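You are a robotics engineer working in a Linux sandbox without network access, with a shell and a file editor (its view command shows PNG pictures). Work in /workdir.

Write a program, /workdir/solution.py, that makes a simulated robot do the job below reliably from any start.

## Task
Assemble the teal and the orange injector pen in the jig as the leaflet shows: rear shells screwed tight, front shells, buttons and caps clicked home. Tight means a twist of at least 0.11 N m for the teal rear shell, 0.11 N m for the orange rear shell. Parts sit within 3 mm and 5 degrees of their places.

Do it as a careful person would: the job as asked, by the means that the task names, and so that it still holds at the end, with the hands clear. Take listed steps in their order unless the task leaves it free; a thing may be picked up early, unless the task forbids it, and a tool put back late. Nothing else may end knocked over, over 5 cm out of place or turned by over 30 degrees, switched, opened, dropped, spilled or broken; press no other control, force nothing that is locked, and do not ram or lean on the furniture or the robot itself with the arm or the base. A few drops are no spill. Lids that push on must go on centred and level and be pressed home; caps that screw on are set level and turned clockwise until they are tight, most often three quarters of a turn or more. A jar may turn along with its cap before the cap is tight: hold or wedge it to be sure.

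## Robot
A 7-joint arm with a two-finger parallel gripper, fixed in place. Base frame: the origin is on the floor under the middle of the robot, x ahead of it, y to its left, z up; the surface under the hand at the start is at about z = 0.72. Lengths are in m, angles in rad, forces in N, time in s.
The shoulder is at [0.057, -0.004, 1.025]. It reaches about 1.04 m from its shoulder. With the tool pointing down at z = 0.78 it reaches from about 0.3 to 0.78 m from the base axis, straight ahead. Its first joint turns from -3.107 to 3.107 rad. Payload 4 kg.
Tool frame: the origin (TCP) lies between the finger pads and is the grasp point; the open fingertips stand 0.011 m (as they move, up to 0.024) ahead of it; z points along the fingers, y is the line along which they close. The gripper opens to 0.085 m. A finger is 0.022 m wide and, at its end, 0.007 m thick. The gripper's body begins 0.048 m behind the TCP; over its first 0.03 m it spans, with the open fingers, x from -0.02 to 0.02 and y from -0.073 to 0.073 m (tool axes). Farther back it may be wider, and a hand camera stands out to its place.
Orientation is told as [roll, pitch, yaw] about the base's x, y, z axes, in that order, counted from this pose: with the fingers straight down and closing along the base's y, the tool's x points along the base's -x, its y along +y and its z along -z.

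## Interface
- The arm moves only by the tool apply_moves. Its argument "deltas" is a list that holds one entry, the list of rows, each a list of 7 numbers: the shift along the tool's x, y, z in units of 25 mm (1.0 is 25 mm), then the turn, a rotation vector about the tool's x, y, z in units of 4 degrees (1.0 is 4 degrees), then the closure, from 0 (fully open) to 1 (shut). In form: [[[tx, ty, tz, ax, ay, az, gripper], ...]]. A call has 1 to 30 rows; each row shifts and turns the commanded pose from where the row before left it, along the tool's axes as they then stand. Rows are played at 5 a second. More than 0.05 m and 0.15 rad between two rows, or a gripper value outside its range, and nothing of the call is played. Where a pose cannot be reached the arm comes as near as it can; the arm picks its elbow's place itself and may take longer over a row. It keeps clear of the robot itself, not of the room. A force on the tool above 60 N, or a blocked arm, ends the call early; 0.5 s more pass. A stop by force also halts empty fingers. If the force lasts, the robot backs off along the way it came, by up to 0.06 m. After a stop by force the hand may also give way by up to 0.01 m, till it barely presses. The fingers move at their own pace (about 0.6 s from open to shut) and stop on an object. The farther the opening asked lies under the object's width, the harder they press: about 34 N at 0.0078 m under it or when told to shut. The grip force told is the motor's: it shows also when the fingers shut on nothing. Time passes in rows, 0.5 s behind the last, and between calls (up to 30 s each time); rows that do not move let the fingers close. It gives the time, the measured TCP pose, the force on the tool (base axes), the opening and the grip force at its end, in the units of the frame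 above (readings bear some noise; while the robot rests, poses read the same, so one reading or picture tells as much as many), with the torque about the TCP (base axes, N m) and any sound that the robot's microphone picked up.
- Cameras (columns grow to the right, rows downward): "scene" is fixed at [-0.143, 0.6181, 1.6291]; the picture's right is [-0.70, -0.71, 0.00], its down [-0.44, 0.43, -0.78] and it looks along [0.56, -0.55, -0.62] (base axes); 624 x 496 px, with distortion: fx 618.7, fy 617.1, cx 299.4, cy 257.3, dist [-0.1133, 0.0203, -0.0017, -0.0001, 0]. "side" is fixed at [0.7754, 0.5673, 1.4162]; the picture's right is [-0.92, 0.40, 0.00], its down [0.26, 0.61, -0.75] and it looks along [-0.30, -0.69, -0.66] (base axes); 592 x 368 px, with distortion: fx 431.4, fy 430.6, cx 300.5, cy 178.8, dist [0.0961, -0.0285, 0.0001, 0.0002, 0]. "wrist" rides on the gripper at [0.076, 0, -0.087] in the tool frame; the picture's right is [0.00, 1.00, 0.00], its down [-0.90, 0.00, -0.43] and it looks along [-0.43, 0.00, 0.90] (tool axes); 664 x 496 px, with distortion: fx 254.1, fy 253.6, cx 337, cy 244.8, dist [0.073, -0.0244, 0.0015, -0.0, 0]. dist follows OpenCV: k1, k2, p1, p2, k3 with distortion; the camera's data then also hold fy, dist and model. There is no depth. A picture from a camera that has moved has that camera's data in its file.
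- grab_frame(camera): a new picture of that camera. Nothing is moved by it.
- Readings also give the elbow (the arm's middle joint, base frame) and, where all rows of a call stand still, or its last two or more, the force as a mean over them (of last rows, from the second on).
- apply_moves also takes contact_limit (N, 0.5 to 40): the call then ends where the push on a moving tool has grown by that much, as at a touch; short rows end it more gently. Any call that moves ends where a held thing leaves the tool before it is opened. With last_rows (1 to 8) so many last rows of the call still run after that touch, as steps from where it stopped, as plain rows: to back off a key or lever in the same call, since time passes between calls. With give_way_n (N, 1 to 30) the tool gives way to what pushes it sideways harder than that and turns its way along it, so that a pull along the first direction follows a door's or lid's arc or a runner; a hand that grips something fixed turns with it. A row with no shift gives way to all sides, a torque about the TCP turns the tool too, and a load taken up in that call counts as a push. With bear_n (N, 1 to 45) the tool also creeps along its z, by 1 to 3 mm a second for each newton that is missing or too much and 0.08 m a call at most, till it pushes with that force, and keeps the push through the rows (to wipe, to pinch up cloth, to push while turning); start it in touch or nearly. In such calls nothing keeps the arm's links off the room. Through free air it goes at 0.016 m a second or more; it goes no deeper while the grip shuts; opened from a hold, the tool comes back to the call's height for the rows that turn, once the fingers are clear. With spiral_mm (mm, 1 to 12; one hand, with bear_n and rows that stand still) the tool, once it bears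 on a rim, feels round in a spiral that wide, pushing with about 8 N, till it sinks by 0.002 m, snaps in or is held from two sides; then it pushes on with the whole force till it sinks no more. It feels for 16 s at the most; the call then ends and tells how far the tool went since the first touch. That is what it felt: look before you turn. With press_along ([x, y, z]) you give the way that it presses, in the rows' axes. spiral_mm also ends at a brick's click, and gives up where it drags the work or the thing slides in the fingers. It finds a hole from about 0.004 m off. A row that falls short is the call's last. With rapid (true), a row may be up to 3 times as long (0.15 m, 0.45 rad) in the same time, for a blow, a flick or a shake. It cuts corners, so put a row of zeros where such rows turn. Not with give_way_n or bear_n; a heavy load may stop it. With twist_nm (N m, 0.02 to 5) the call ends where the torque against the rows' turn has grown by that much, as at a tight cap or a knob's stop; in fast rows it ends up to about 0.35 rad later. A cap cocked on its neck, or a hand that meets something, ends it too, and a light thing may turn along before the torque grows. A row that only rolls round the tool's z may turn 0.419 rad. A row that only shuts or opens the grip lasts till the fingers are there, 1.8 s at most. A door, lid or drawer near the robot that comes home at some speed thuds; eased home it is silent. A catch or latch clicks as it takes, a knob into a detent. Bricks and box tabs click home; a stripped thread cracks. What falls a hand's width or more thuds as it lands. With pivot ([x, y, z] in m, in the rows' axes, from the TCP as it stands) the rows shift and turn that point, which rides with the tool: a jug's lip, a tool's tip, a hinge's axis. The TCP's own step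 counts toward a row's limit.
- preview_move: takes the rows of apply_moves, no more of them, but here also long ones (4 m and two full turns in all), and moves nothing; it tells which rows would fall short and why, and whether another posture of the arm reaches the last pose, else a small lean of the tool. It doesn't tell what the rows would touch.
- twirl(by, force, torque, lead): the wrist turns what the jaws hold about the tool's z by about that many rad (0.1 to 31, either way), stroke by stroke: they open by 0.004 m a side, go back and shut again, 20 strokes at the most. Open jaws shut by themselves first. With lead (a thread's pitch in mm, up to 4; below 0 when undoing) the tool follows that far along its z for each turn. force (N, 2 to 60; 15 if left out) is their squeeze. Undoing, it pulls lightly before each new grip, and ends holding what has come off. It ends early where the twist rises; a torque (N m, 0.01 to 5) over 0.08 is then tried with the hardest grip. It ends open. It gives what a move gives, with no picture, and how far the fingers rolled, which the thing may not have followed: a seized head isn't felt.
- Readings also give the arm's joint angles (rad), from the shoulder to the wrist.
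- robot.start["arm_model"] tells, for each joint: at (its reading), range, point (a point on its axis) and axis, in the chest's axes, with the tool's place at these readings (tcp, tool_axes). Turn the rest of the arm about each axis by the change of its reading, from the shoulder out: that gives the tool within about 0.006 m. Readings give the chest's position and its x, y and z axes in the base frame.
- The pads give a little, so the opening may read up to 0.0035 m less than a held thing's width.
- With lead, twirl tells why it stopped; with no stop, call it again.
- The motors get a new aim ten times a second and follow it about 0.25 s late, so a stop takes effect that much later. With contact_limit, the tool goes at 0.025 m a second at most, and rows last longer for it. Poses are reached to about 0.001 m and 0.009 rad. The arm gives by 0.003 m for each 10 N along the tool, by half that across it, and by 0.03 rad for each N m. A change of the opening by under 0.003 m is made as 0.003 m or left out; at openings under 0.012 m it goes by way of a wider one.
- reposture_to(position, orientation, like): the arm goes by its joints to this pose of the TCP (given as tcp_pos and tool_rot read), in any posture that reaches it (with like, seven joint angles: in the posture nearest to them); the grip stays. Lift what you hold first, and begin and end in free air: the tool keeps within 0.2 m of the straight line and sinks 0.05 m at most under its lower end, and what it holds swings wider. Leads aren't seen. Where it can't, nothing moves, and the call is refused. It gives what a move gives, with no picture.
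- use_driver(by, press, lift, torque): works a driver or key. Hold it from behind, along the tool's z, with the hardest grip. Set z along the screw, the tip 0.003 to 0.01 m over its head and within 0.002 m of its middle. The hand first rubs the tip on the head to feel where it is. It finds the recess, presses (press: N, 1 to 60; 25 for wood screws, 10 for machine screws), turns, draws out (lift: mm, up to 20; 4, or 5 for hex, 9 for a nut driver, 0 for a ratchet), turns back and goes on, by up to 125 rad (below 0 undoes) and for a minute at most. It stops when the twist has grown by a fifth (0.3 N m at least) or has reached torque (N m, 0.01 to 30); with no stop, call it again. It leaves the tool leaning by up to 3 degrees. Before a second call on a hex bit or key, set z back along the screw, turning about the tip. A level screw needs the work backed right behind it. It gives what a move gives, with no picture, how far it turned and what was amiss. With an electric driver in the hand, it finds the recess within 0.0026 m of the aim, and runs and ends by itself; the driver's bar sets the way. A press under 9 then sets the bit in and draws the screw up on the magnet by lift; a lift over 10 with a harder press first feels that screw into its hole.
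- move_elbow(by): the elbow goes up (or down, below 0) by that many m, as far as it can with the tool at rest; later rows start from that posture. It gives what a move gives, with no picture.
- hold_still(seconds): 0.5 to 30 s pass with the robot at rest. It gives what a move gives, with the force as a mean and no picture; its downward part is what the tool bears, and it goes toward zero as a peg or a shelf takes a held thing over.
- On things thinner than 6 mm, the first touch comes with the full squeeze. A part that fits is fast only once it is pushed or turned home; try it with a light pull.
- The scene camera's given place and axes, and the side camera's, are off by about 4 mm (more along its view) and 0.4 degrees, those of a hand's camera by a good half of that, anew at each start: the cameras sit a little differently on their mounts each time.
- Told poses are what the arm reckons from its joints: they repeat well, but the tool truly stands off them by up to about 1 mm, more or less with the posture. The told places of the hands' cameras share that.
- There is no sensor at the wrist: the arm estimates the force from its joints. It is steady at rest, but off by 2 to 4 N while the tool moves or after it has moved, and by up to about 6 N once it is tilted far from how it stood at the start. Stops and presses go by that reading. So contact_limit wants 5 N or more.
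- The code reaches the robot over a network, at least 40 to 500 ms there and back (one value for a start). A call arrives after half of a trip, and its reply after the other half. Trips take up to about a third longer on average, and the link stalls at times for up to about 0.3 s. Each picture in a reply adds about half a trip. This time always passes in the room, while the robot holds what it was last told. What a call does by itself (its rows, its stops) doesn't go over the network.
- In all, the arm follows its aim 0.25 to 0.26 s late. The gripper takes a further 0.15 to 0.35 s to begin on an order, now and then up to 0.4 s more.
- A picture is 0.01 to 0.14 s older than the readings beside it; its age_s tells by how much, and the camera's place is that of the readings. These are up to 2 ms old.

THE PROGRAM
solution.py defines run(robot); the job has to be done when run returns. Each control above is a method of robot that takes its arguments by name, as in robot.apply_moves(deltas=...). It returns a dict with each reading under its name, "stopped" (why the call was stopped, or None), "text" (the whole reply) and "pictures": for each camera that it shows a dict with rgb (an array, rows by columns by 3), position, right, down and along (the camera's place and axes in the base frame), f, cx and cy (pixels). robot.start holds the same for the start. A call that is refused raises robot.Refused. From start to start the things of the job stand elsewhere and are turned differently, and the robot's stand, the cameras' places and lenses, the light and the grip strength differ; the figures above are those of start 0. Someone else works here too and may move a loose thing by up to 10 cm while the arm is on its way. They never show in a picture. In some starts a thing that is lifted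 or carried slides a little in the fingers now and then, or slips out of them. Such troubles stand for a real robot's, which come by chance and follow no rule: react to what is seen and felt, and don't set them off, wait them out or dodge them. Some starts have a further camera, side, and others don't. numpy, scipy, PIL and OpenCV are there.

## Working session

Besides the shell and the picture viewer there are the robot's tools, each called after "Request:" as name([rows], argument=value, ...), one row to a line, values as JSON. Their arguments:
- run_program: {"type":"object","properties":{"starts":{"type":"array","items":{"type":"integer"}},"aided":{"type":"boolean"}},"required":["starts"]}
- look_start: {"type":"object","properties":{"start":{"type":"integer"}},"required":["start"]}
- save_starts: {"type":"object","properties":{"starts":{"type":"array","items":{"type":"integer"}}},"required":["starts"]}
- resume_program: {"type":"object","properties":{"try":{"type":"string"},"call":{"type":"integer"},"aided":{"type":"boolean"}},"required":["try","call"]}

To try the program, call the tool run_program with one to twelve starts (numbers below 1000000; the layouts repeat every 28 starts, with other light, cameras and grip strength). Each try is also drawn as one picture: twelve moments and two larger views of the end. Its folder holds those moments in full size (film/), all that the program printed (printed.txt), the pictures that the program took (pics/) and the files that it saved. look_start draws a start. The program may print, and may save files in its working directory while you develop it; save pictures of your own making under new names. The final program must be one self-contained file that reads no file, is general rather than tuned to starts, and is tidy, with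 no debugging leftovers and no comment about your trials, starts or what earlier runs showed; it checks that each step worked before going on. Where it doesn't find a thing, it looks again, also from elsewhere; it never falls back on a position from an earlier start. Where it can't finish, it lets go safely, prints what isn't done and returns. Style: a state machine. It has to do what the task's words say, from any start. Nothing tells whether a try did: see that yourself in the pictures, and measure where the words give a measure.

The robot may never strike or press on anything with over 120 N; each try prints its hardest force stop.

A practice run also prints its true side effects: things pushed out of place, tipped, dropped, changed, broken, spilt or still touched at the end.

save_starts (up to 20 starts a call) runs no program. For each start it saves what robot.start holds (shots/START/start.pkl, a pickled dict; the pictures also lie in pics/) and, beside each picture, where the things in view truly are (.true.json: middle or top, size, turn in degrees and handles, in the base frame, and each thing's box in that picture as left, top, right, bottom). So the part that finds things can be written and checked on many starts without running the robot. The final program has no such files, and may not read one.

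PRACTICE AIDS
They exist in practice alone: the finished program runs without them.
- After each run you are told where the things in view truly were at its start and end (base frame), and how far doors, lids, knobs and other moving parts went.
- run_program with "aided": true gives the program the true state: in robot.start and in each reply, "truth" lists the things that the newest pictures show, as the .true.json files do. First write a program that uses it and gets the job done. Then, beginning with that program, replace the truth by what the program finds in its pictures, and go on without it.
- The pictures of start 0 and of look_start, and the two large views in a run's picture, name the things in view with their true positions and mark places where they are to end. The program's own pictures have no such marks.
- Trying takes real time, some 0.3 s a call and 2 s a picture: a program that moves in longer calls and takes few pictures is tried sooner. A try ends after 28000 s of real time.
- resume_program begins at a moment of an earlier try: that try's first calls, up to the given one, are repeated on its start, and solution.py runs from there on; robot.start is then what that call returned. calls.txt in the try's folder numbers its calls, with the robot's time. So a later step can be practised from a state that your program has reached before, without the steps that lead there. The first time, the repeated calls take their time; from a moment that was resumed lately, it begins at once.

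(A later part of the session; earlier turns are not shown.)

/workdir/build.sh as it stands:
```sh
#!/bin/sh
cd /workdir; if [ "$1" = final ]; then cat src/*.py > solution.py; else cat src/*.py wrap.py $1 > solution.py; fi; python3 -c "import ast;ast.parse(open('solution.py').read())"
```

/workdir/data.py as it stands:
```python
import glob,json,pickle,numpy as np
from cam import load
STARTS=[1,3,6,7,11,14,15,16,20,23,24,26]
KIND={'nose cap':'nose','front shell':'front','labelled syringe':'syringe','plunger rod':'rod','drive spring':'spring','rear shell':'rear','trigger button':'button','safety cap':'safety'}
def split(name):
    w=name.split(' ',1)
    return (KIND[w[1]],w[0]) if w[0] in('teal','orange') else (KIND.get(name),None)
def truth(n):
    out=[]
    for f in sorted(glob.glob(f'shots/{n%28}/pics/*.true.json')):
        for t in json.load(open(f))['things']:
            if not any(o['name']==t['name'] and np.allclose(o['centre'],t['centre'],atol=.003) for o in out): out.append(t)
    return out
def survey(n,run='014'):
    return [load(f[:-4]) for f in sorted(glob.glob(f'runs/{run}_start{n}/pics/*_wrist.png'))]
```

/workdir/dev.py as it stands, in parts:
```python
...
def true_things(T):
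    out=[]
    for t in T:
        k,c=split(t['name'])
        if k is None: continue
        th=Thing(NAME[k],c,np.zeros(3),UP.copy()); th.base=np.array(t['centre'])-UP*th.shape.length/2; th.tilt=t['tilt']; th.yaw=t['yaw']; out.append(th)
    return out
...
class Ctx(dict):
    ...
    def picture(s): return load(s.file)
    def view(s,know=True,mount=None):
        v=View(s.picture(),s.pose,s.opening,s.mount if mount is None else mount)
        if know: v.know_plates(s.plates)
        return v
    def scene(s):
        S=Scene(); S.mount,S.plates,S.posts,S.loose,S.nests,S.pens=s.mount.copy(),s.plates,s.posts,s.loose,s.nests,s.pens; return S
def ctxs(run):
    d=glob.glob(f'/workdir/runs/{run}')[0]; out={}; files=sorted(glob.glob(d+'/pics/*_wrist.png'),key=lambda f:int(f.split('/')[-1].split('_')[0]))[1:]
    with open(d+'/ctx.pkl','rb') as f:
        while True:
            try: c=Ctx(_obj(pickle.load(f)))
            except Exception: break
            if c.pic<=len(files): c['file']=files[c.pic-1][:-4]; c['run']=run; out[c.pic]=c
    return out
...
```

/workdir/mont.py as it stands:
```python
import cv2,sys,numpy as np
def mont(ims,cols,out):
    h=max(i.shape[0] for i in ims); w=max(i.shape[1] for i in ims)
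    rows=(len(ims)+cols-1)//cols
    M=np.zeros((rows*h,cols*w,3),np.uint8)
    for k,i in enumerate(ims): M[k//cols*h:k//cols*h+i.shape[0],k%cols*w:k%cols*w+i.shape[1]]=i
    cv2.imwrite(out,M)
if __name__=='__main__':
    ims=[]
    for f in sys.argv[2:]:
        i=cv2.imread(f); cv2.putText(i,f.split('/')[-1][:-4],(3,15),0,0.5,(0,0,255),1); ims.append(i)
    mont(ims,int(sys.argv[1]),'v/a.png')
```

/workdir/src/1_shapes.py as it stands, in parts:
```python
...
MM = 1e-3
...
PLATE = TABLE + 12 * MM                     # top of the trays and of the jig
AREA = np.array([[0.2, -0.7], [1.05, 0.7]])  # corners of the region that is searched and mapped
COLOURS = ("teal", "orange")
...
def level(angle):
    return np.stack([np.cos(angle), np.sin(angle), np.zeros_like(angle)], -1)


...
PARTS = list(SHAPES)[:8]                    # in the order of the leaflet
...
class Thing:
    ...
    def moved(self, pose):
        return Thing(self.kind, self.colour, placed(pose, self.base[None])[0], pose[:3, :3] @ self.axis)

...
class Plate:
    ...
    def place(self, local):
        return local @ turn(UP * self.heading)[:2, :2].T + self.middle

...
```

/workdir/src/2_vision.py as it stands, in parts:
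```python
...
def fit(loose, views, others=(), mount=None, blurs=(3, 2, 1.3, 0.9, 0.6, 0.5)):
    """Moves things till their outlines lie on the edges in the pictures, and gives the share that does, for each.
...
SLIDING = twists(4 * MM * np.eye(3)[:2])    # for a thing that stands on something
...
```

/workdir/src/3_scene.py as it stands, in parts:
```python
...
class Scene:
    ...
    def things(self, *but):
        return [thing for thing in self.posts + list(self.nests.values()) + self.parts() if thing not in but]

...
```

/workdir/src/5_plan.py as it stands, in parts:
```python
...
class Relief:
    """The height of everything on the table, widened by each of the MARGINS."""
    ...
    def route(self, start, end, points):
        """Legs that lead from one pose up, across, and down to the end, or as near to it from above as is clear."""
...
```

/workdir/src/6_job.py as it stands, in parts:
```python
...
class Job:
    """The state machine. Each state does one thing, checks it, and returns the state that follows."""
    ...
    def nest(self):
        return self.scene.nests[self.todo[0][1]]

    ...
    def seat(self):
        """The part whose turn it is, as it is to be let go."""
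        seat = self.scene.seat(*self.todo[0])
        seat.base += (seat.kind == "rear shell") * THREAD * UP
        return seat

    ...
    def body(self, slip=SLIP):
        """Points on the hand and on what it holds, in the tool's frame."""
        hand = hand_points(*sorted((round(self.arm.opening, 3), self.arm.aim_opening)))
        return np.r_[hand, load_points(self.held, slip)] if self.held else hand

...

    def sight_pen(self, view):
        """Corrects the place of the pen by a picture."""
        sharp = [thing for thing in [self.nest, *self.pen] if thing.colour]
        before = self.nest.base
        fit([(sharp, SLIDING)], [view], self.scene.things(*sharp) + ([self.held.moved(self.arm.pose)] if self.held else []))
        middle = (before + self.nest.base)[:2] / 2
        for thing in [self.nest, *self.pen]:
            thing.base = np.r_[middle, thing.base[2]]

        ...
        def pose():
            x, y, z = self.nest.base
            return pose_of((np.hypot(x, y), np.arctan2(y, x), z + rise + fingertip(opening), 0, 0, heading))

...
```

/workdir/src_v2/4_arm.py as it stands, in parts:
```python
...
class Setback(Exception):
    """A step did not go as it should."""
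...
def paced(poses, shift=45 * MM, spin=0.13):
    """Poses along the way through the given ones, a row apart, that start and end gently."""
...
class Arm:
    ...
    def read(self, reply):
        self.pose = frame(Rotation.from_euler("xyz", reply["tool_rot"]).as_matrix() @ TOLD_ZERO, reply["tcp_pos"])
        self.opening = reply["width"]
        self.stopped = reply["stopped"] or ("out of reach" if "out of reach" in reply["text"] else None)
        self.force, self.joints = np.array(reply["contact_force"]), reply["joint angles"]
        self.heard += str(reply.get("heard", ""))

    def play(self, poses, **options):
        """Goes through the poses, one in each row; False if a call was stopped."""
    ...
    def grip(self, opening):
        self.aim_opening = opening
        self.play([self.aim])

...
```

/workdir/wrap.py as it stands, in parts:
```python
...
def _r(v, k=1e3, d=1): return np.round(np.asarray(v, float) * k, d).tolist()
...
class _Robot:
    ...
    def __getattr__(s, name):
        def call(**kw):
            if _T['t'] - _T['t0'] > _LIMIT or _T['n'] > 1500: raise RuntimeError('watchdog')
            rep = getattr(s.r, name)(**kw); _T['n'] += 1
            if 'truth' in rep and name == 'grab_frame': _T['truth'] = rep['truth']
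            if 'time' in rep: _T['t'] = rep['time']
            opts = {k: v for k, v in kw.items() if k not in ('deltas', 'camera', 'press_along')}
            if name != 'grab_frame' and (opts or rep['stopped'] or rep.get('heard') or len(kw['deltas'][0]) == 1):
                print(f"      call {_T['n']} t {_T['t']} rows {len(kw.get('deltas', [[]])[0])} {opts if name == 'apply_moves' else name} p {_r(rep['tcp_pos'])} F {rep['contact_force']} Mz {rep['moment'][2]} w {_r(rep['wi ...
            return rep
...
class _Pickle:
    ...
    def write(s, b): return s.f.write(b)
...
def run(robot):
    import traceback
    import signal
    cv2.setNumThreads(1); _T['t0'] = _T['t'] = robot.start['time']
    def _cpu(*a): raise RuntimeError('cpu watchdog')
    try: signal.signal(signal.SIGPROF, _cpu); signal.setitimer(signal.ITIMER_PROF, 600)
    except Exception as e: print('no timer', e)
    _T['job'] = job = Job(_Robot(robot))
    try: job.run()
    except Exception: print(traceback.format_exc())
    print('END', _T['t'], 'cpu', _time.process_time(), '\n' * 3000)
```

View /workdir/v/a.png

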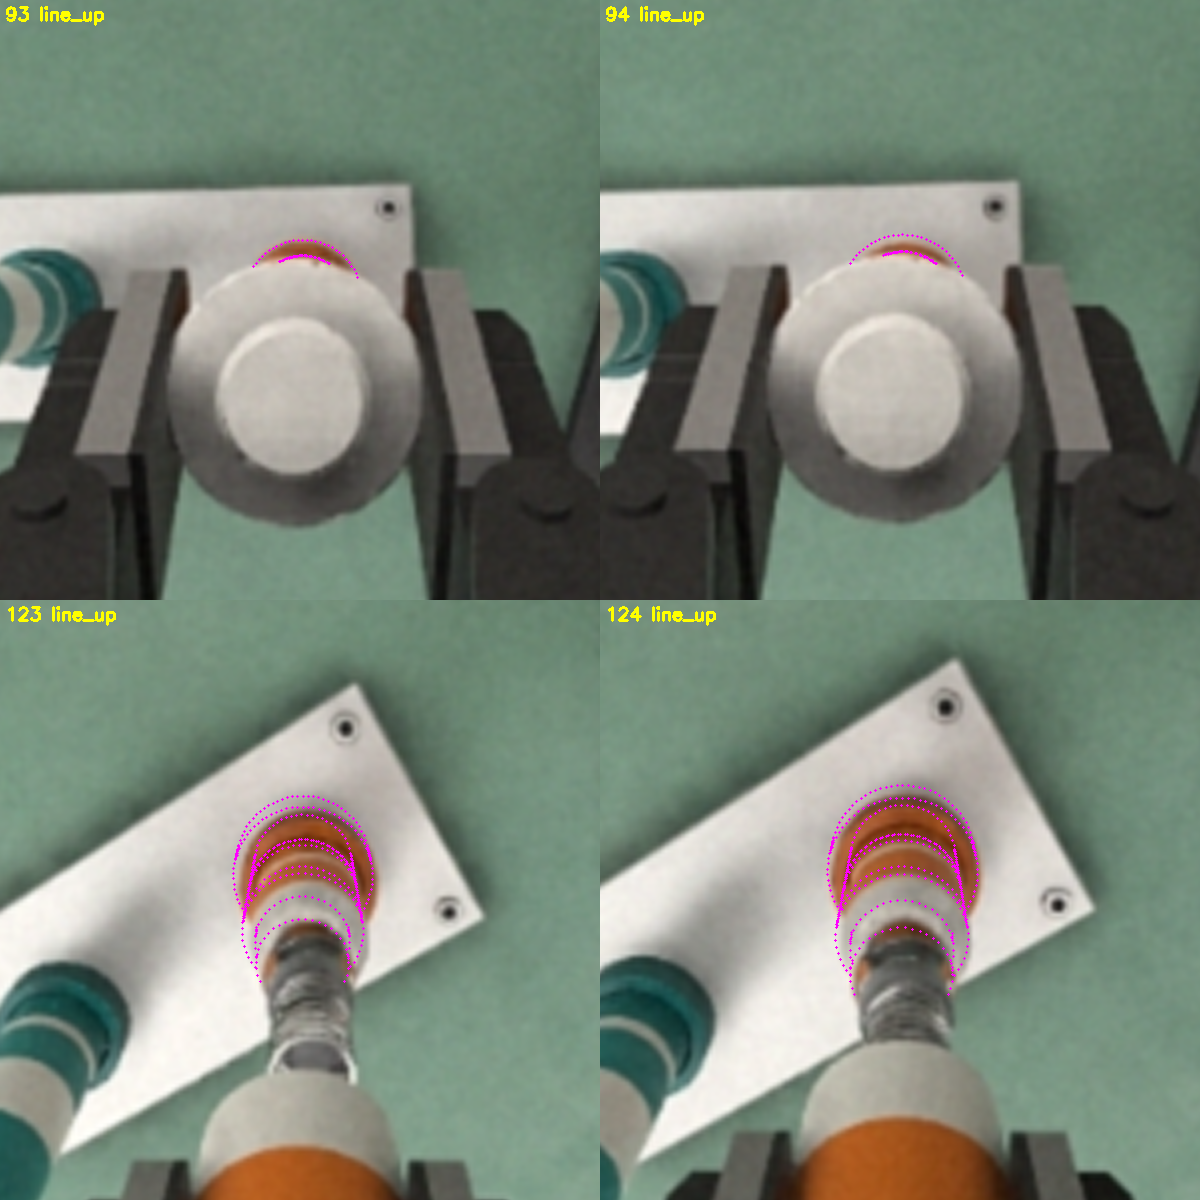

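```bash
cd /workdir && cat > t55.py <<'E'
from dev import *
import copy
from multiprocessing import Pool
def one(run):
    cv2.setNumThreads(1); C=ctxs(run); out=[]
    for k,c in C.items():
        if c.state not in('line_up','press','screw') or not c.todo: continue
        if c.state=='line_up' and np.linalg.norm(c.move.goal.base[:2]-c.nests[c.todo[0][1]].base[:2])>.01: continue
        if run=='027_start2980' and k in(94,123,124,126): continue
        v=c.view(False); row=[]
        for mode in range(4):
            S=copy.deepcopy(c.scene()); col=c.todo[0][1]; nest=S.nests[col]
            sharp=[t for t in [nest,*S.pens[col]] if t.colour]
            if mode==3: sharp=[t for t in [*S.nests.values(),*S.pens[col]] if t.colour]
            b=nest.base.copy(); others=S.things(*sharp)+([c.held.moved(c.pose)] if c.held else [])
            fit([(sharp,SLIDING/(1,4,4,4)[mode])],[v],others,**({} if mode<2 else dict(blurs=(1.3,.9,.6,.5))))
            row.append(np.linalg.norm(nest.base-b)*1e3)
        out.append((row,run,k))
    return out
with Pool(2) as P: R=sum(P.map(one,[d[5:] for d in sorted(glob.glob('runs/02[67]_*'))]),[])
M=np.array([r[0] for r in R]); print(len(M)); print(np.percentile(M,[50,90,99,100],axis=0).round(2))
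for r in sorted(R,key=lambda r:-max(r[0]))[:12]: print(np.round(r[0],1),r[1:])
E
time OMP_NUM_THREADS=1 python3 t55.py
```

```text
878
[[0.3  0.29 0.28 0.26]
 [0.81 0.76 0.76 0.65]
 [1.56 1.47 1.46 1.28]
 [4.3  3.97 3.97 3.99]]
[4.3 0.3 0.2 0.3] ('027_start2980', 93)
[4.3 0.4 0.4 0.7] ('026_start612', 95)
[4. 4. 4. 4.] ('026_start612', 98)
[2.3 2.  1.5 1.3] ('026_start612', 96)
[1.8 1.7 1.7 1.6] ('027_start2804', 111)
[1.8 1.6 1.6 0.3] ('027_start2804', 60)
[1.7 1.7 1.7 1.5] ('027_start3133', 103)
[1.7 1.5 1.5 1. ] ('027_start3133', 80)
[1.6 1.5 1.5 0.7] ('027_start2804', 65)
[0.6 0.5 0.5 1.6] ('027_start2804', 89)
[1.5 1.5 1.5 1.4] ('027_start3133', 94)
[1.5 1.1 1.1 0.3] ('027_start2892', 53)
real	2m43.713s
user	5m11.876s
sys	0m0.767s
```

```bash
cd /workdir && python3 - <<'E'
p='src/6_job.py'; s=open(p).read()
old=s[s.index('    def sight_pen(self, view):'):s.index('        middle = (before')]
new='''    def sight_pen(self, view):
        """Corrects the place of the pen by a picture. The jig stands fast, so the search is a narrow one."""
        sharp = [thing for thing in [self.nest, *self.pen] if thing.colour]
        others = self.scene.things(*sharp) + ([self.held.moved(self.arm.pose)] if self.held else [])
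        before = self.nest.base
        fit([(sharp, SLIDING / 3)], [view], others, blurs=(1.3, 0.9, 0.6, 0.5))
'''
s=s.replace(old,new); open(p,'w').write(s)
E
cat t47.py; cat > t56.py <<'E'
# first-survey result and pick positions against the start truth of the layout
from dev import *
import re
for d in sorted(glob.glob('runs/'+sys.argv[1]+'_*')):
    n=int(d.split('start')[1]); T=true_things(truth(n%28)); C=ctxs(d[5:]); c=next(c for c in C.values() if c.state!='survey')
    out=[]
    for p in c.loose:
        e=min(np.linalg.norm(t.centre-p.centre) for t in T if t.name==p.name)
        if e>0.002: out.append(f'{p} {e*1e3:.0f}')
    txt=open(d+'/printed.txt').read(); st=re.findall(r'^(\w+) \[call',txt,re.M)
    print(d,len(c.loose),out,'replans',sum(a=='approach' and b=='choose' for a,b in zip(st,st[1:])),'slides',[m for m in re.findall(r'held .* now \[(.*?)\]',txt) if np.linalg.norm(eval(m))>3])
E
OMP_NUM_THREADS=1 python3 t56.py 027; OMP_NUM_THREADS=1 python3 t56.py 026
```

```text
from dev import *
import re
for run in sorted(glob.glob('runs/02[26]_start*') if len(sys.argv)<2 else glob.glob(f'runs/{sys.argv[1]}_start*')):
    n=int(run.split('start')[1]); C=ctxs(run[5:]); T=true_things(truth(n%28)); out=[]
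    seen=set()
    for k,c in C.items():
        if c.state!='approach' or c.move is None: continue
    first=[k for k in C if C[k].state!='survey'][0]
    for p in C[first].loose:
        d=min(np.linalg.norm(t.centre-p.centre) for t in T if t.name==p.name)
        if d>.004: out.append(f'MOVED {p} {d*1e3:.0f}')
    last=None
    for l in open(run+'/printed.txt'):
        if ' -> ' in l: last=l.split(' at ')[0].strip(); hit=False
        m=re.search(r'held .* now \[([-\d.]+), 0.0, ([-\d.]+)\] true-est \[([-\d.]+), ([-\d.]+), ([-\d.]+)\] tilt (\d+)',l)
        if m and not hit and (np.hypot(float(m[1]),float(m[2]))>2.5 or abs(float(m[5]))>2.5 or 2<int(m[6])<80): hit=True; out.append(f'{last} now {m[1]},{m[2]} dz {m[5]} tilt {m[6]}')
    print(run[5:],out)
runs/027_start2804 16 [] replans 0 slides []
runs/027_start2833 16 [] replans 0 slides []
runs/027_start2863 16 [] replans 0 slides []
runs/027_start2892 16 [] replans 0 slides []
runs/027_start2922 16 [] replans 0 slides []
runs/027_start2951 16 [] replans 0 slides []
runs/027_start2980 16 [] replans 0 slides []
runs/027_start3010 15 [] replans 0 slides []
runs/027_start3042 16 [] replans 0 slides []
runs/027_start3071 16 [] replans 0 slides []
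runs/027_start3102 16 [] replans 0 slides []
runs/027_start3133 16 [] replans 0 slides []
runs/026_start1021 16 [] replans 0 slides ['-1.0, 0.0, 6.7', '-1.0, 0.0, 6.7']
runs/026_start104 16 [] replans 0 slides ['-2.5, 0.0, 3.4', '-2.5, 0.0, 3.4']
runs/026_start1122 16 [] replans 0 slides ['-0.4, 0.0, 7.3']
runs/026_start1225 16 [] replans 0 slides ['0.1, 0.0, 6.9', '-7.2, 0.0, 13.4', '-7.2, 0.0, 13.4', '-8.9, 0.0, 16.3', '-8.9, 0.0, 16.3', '-8.9, 0.0, 16.3', '-8.9, 0.0, 16.3', '-8.9, 0.0, 16.3', '-8.9, 0.0, 16.3', '-8.9, 0.0, 16.3', '-8.9, 0.0, 16.3', '-8.9, 0.0, 16.3', '-8.9, 0.0, 16.3', '-8.9, 0.0, 16.3', '-8.9, 0.0, 16.3', '-8.9, 0.0, 16.3', '-10.3, 0.0, 18.8']
runs/026_start205 16 [] replans 0 slides []
runs/026_start308 16 [] replans 0 slides ['0.1, 0.0, 6.5', '-0.3, 0.0, 7.0', '-0.3, 0.0, 7.0']
runs/026_start409 16 [] replans 0 slides ['0.1, 0.0, 6.8']
runs/026_start510 16 [] replans 0 slides ['-0.3, 0.0, 7.2']
runs/026_start612 16 [] replans 0 slides ['-1.6, 0.0, 6.9', '-2.8, 0.0, 13.7', '-0.7, 0.0, 7.6', '-0.7, 0.0, 7.6']
runs/026_start713 16 [] replans 0 slides ['-0.7, 0.0, 7.4', '-0.7, 0.0, 7.4']
runs/026_start818 16 [] replans 0 slides ['-0.4, 0.0, 7.6', '-0.4, 0.0, 7.6', '-2.3, 0.0, 6.5', '-4.7, 0.0, 13.1']
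runs/026_start919 16 [] replans 0 slides ['-0.4, 0.0, 6.8', '-0.4, 0.0, 6.8']
```

```bash
cd /workdir && cat > exp7.py <<'E'

# ==== fault injection: drops in mid-carry, and a shifted belief in place of a moved part
_LIMIT = 2800
_F = {}
_run0 = run
_carry0, _choose0 = Job.carry, Job.choose
def _carry(self):
    rng = _F['rng']
    if self.mounting and self.todo[0] in _F['drops']:
        _F['drops'].remove(self.todo[0]); arm = self.arm
        poses = [arm.aim]
        for leg in Relief(self.scene).route(arm.aim, self.move.place.pose, self.body()):
            leg = np.concatenate([poses[-1][None], np.reshape(leg, (-1, 4, 4))])
            poses += paced(leg) if np.ptp(leg, axis=0).max() > 1e-4 else []
        n = int(rng.integers(0, max(1, len(poses) - 3))); keep = arm.aim_opening
        arm.play(poses[1:n + 1] or [arm.aim]); arm.aim_opening = self.move.width + 12 * MM
        arm.play(poses[n + 1:n + 3] + [poses[min(n + 2, len(poses) - 1)]]); arm.grip(keep)
        print(f'INJECT drop {self.move.part} at {_r(arm.pose[:3, 3], d=0)} row {n}/{len(poses)}')
        raise Setback('injected drop')
    return _carry0(self)
_carry.__name__ = 'carry'; Job.carry = _carry
def _choose(self):
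    rng = _F['rng']
    if self.todo and self.todo[0] == _F['mover'] and not self.unsure:
        _F['mover'] = None; S = self.scene
        table = [p for p in S.loose if p.base[2] < PLATE - 5 * MM and p.upright]
        mine = [p for p in table if p.name == self.seat().name] or table
        if mine:
            p = mine[rng.integers(len(mine))]; R = Relief(S, p)
            for _ in range(200):
                d = level(np.array(rng.uniform(0, 7))) * rng.uniform(0.02, 0.1); i, j = np.int32((p.base + d)[:2] / MM - AREA[0] / MM)
                if R.vacant[i, j] > 0.025:
                    print(f'INJECT belief {p} {_r(p.base, d=0)} by {_r(d, d=0)}'); p.base = p.base + d; break
    return _choose0(self)
_choose.__name__ = 'choose'; Job.choose = _choose
def run(robot):
    rng = _F['rng'] = np.random.default_rng(int(np.asarray(robot.start['pictures']['wrist']['rgb']).sum()) + SALT)
    _F['drops'] = [(PARTS[k], COLOURS[rng.integers(2)]) for k in rng.choice(8, 3, replace=False)]
    _F['mover'] = (PARTS[rng.integers(2, 5)], COLOURS[rng.integers(2)])
    print('PLAN', _F['drops'], _F['mover'])
    _run0(robot)
SALT = 0
E
sed -i "s/_T\['n'\] > 1500/_T['n'] > 2000/; s/ITIMER_PROF, 600/ITIMER_PROF, 800/" wrap.py
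./build.sh exp7.py && cat dry2.py | head -30
```

```text
from dry import *
from multiprocessing import Pool
def run_one(arg):
    n,flip=arg; cv2.setNumThreads(1); S=true_scene(n); out=[]; t0=time.process_time(); worst=(0,'')
    try: S.clutter=pickle.load(open(f'v/clut{n}.pkl','rb'))
    except Exception: pass
    for p in S.loose:
        if p.lying and flip: p.flip()
    plan=Relief.plan; last={}
    def spy(self,*a):
        m=plan(self,*a)
        if m: m.cost=self.cost
        return m
    Relief.plan=spy
    for kind in PARTS:
        for col in COLOURS:
            seat=S.seat(kind,col)
            if kind=='rear shell': seat.base=seat.base+6*MM*UP
            for k in range(8):
                m=next_move(S,seat)
                if m is None: Relief.plan=plan; return f'{n} {flip} NO MOVE for {seat} '+'; '.join(out)
                S.forget(m.part); a,b=stance_of(np.array([m.pick.pose,m.place.pose])); tilt=np.degrees(np.arctan2(m.grip.axis[0],-m.grip.axis[2]))
                d=f'{m.part.kind[:6]} d{min(np.linalg.norm((m.part.centre-q.base)[:2]) for q in S.nests.values())*1e3:.0f} c{m.cost:.0f} t{tilt:.0f}'+(f' drop{m.place.drop*1e3:.0f}' if m.place.drop else '')
                if m.goal is seat:
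                    S.pens[col].append(S.seat(kind,col))
                    if m.cost>7 or abs(tilt)>25 or m.place.drop: out.append(d)
                    break
                S.loose.append(m.goal); out.append(('PARK ' if m.goal.upright else 'LAY ')+d)
            else: Relief.plan=plan; return f'{n} {flip} LOOP '+'; '.join(out)
    Relief.plan=plan
```

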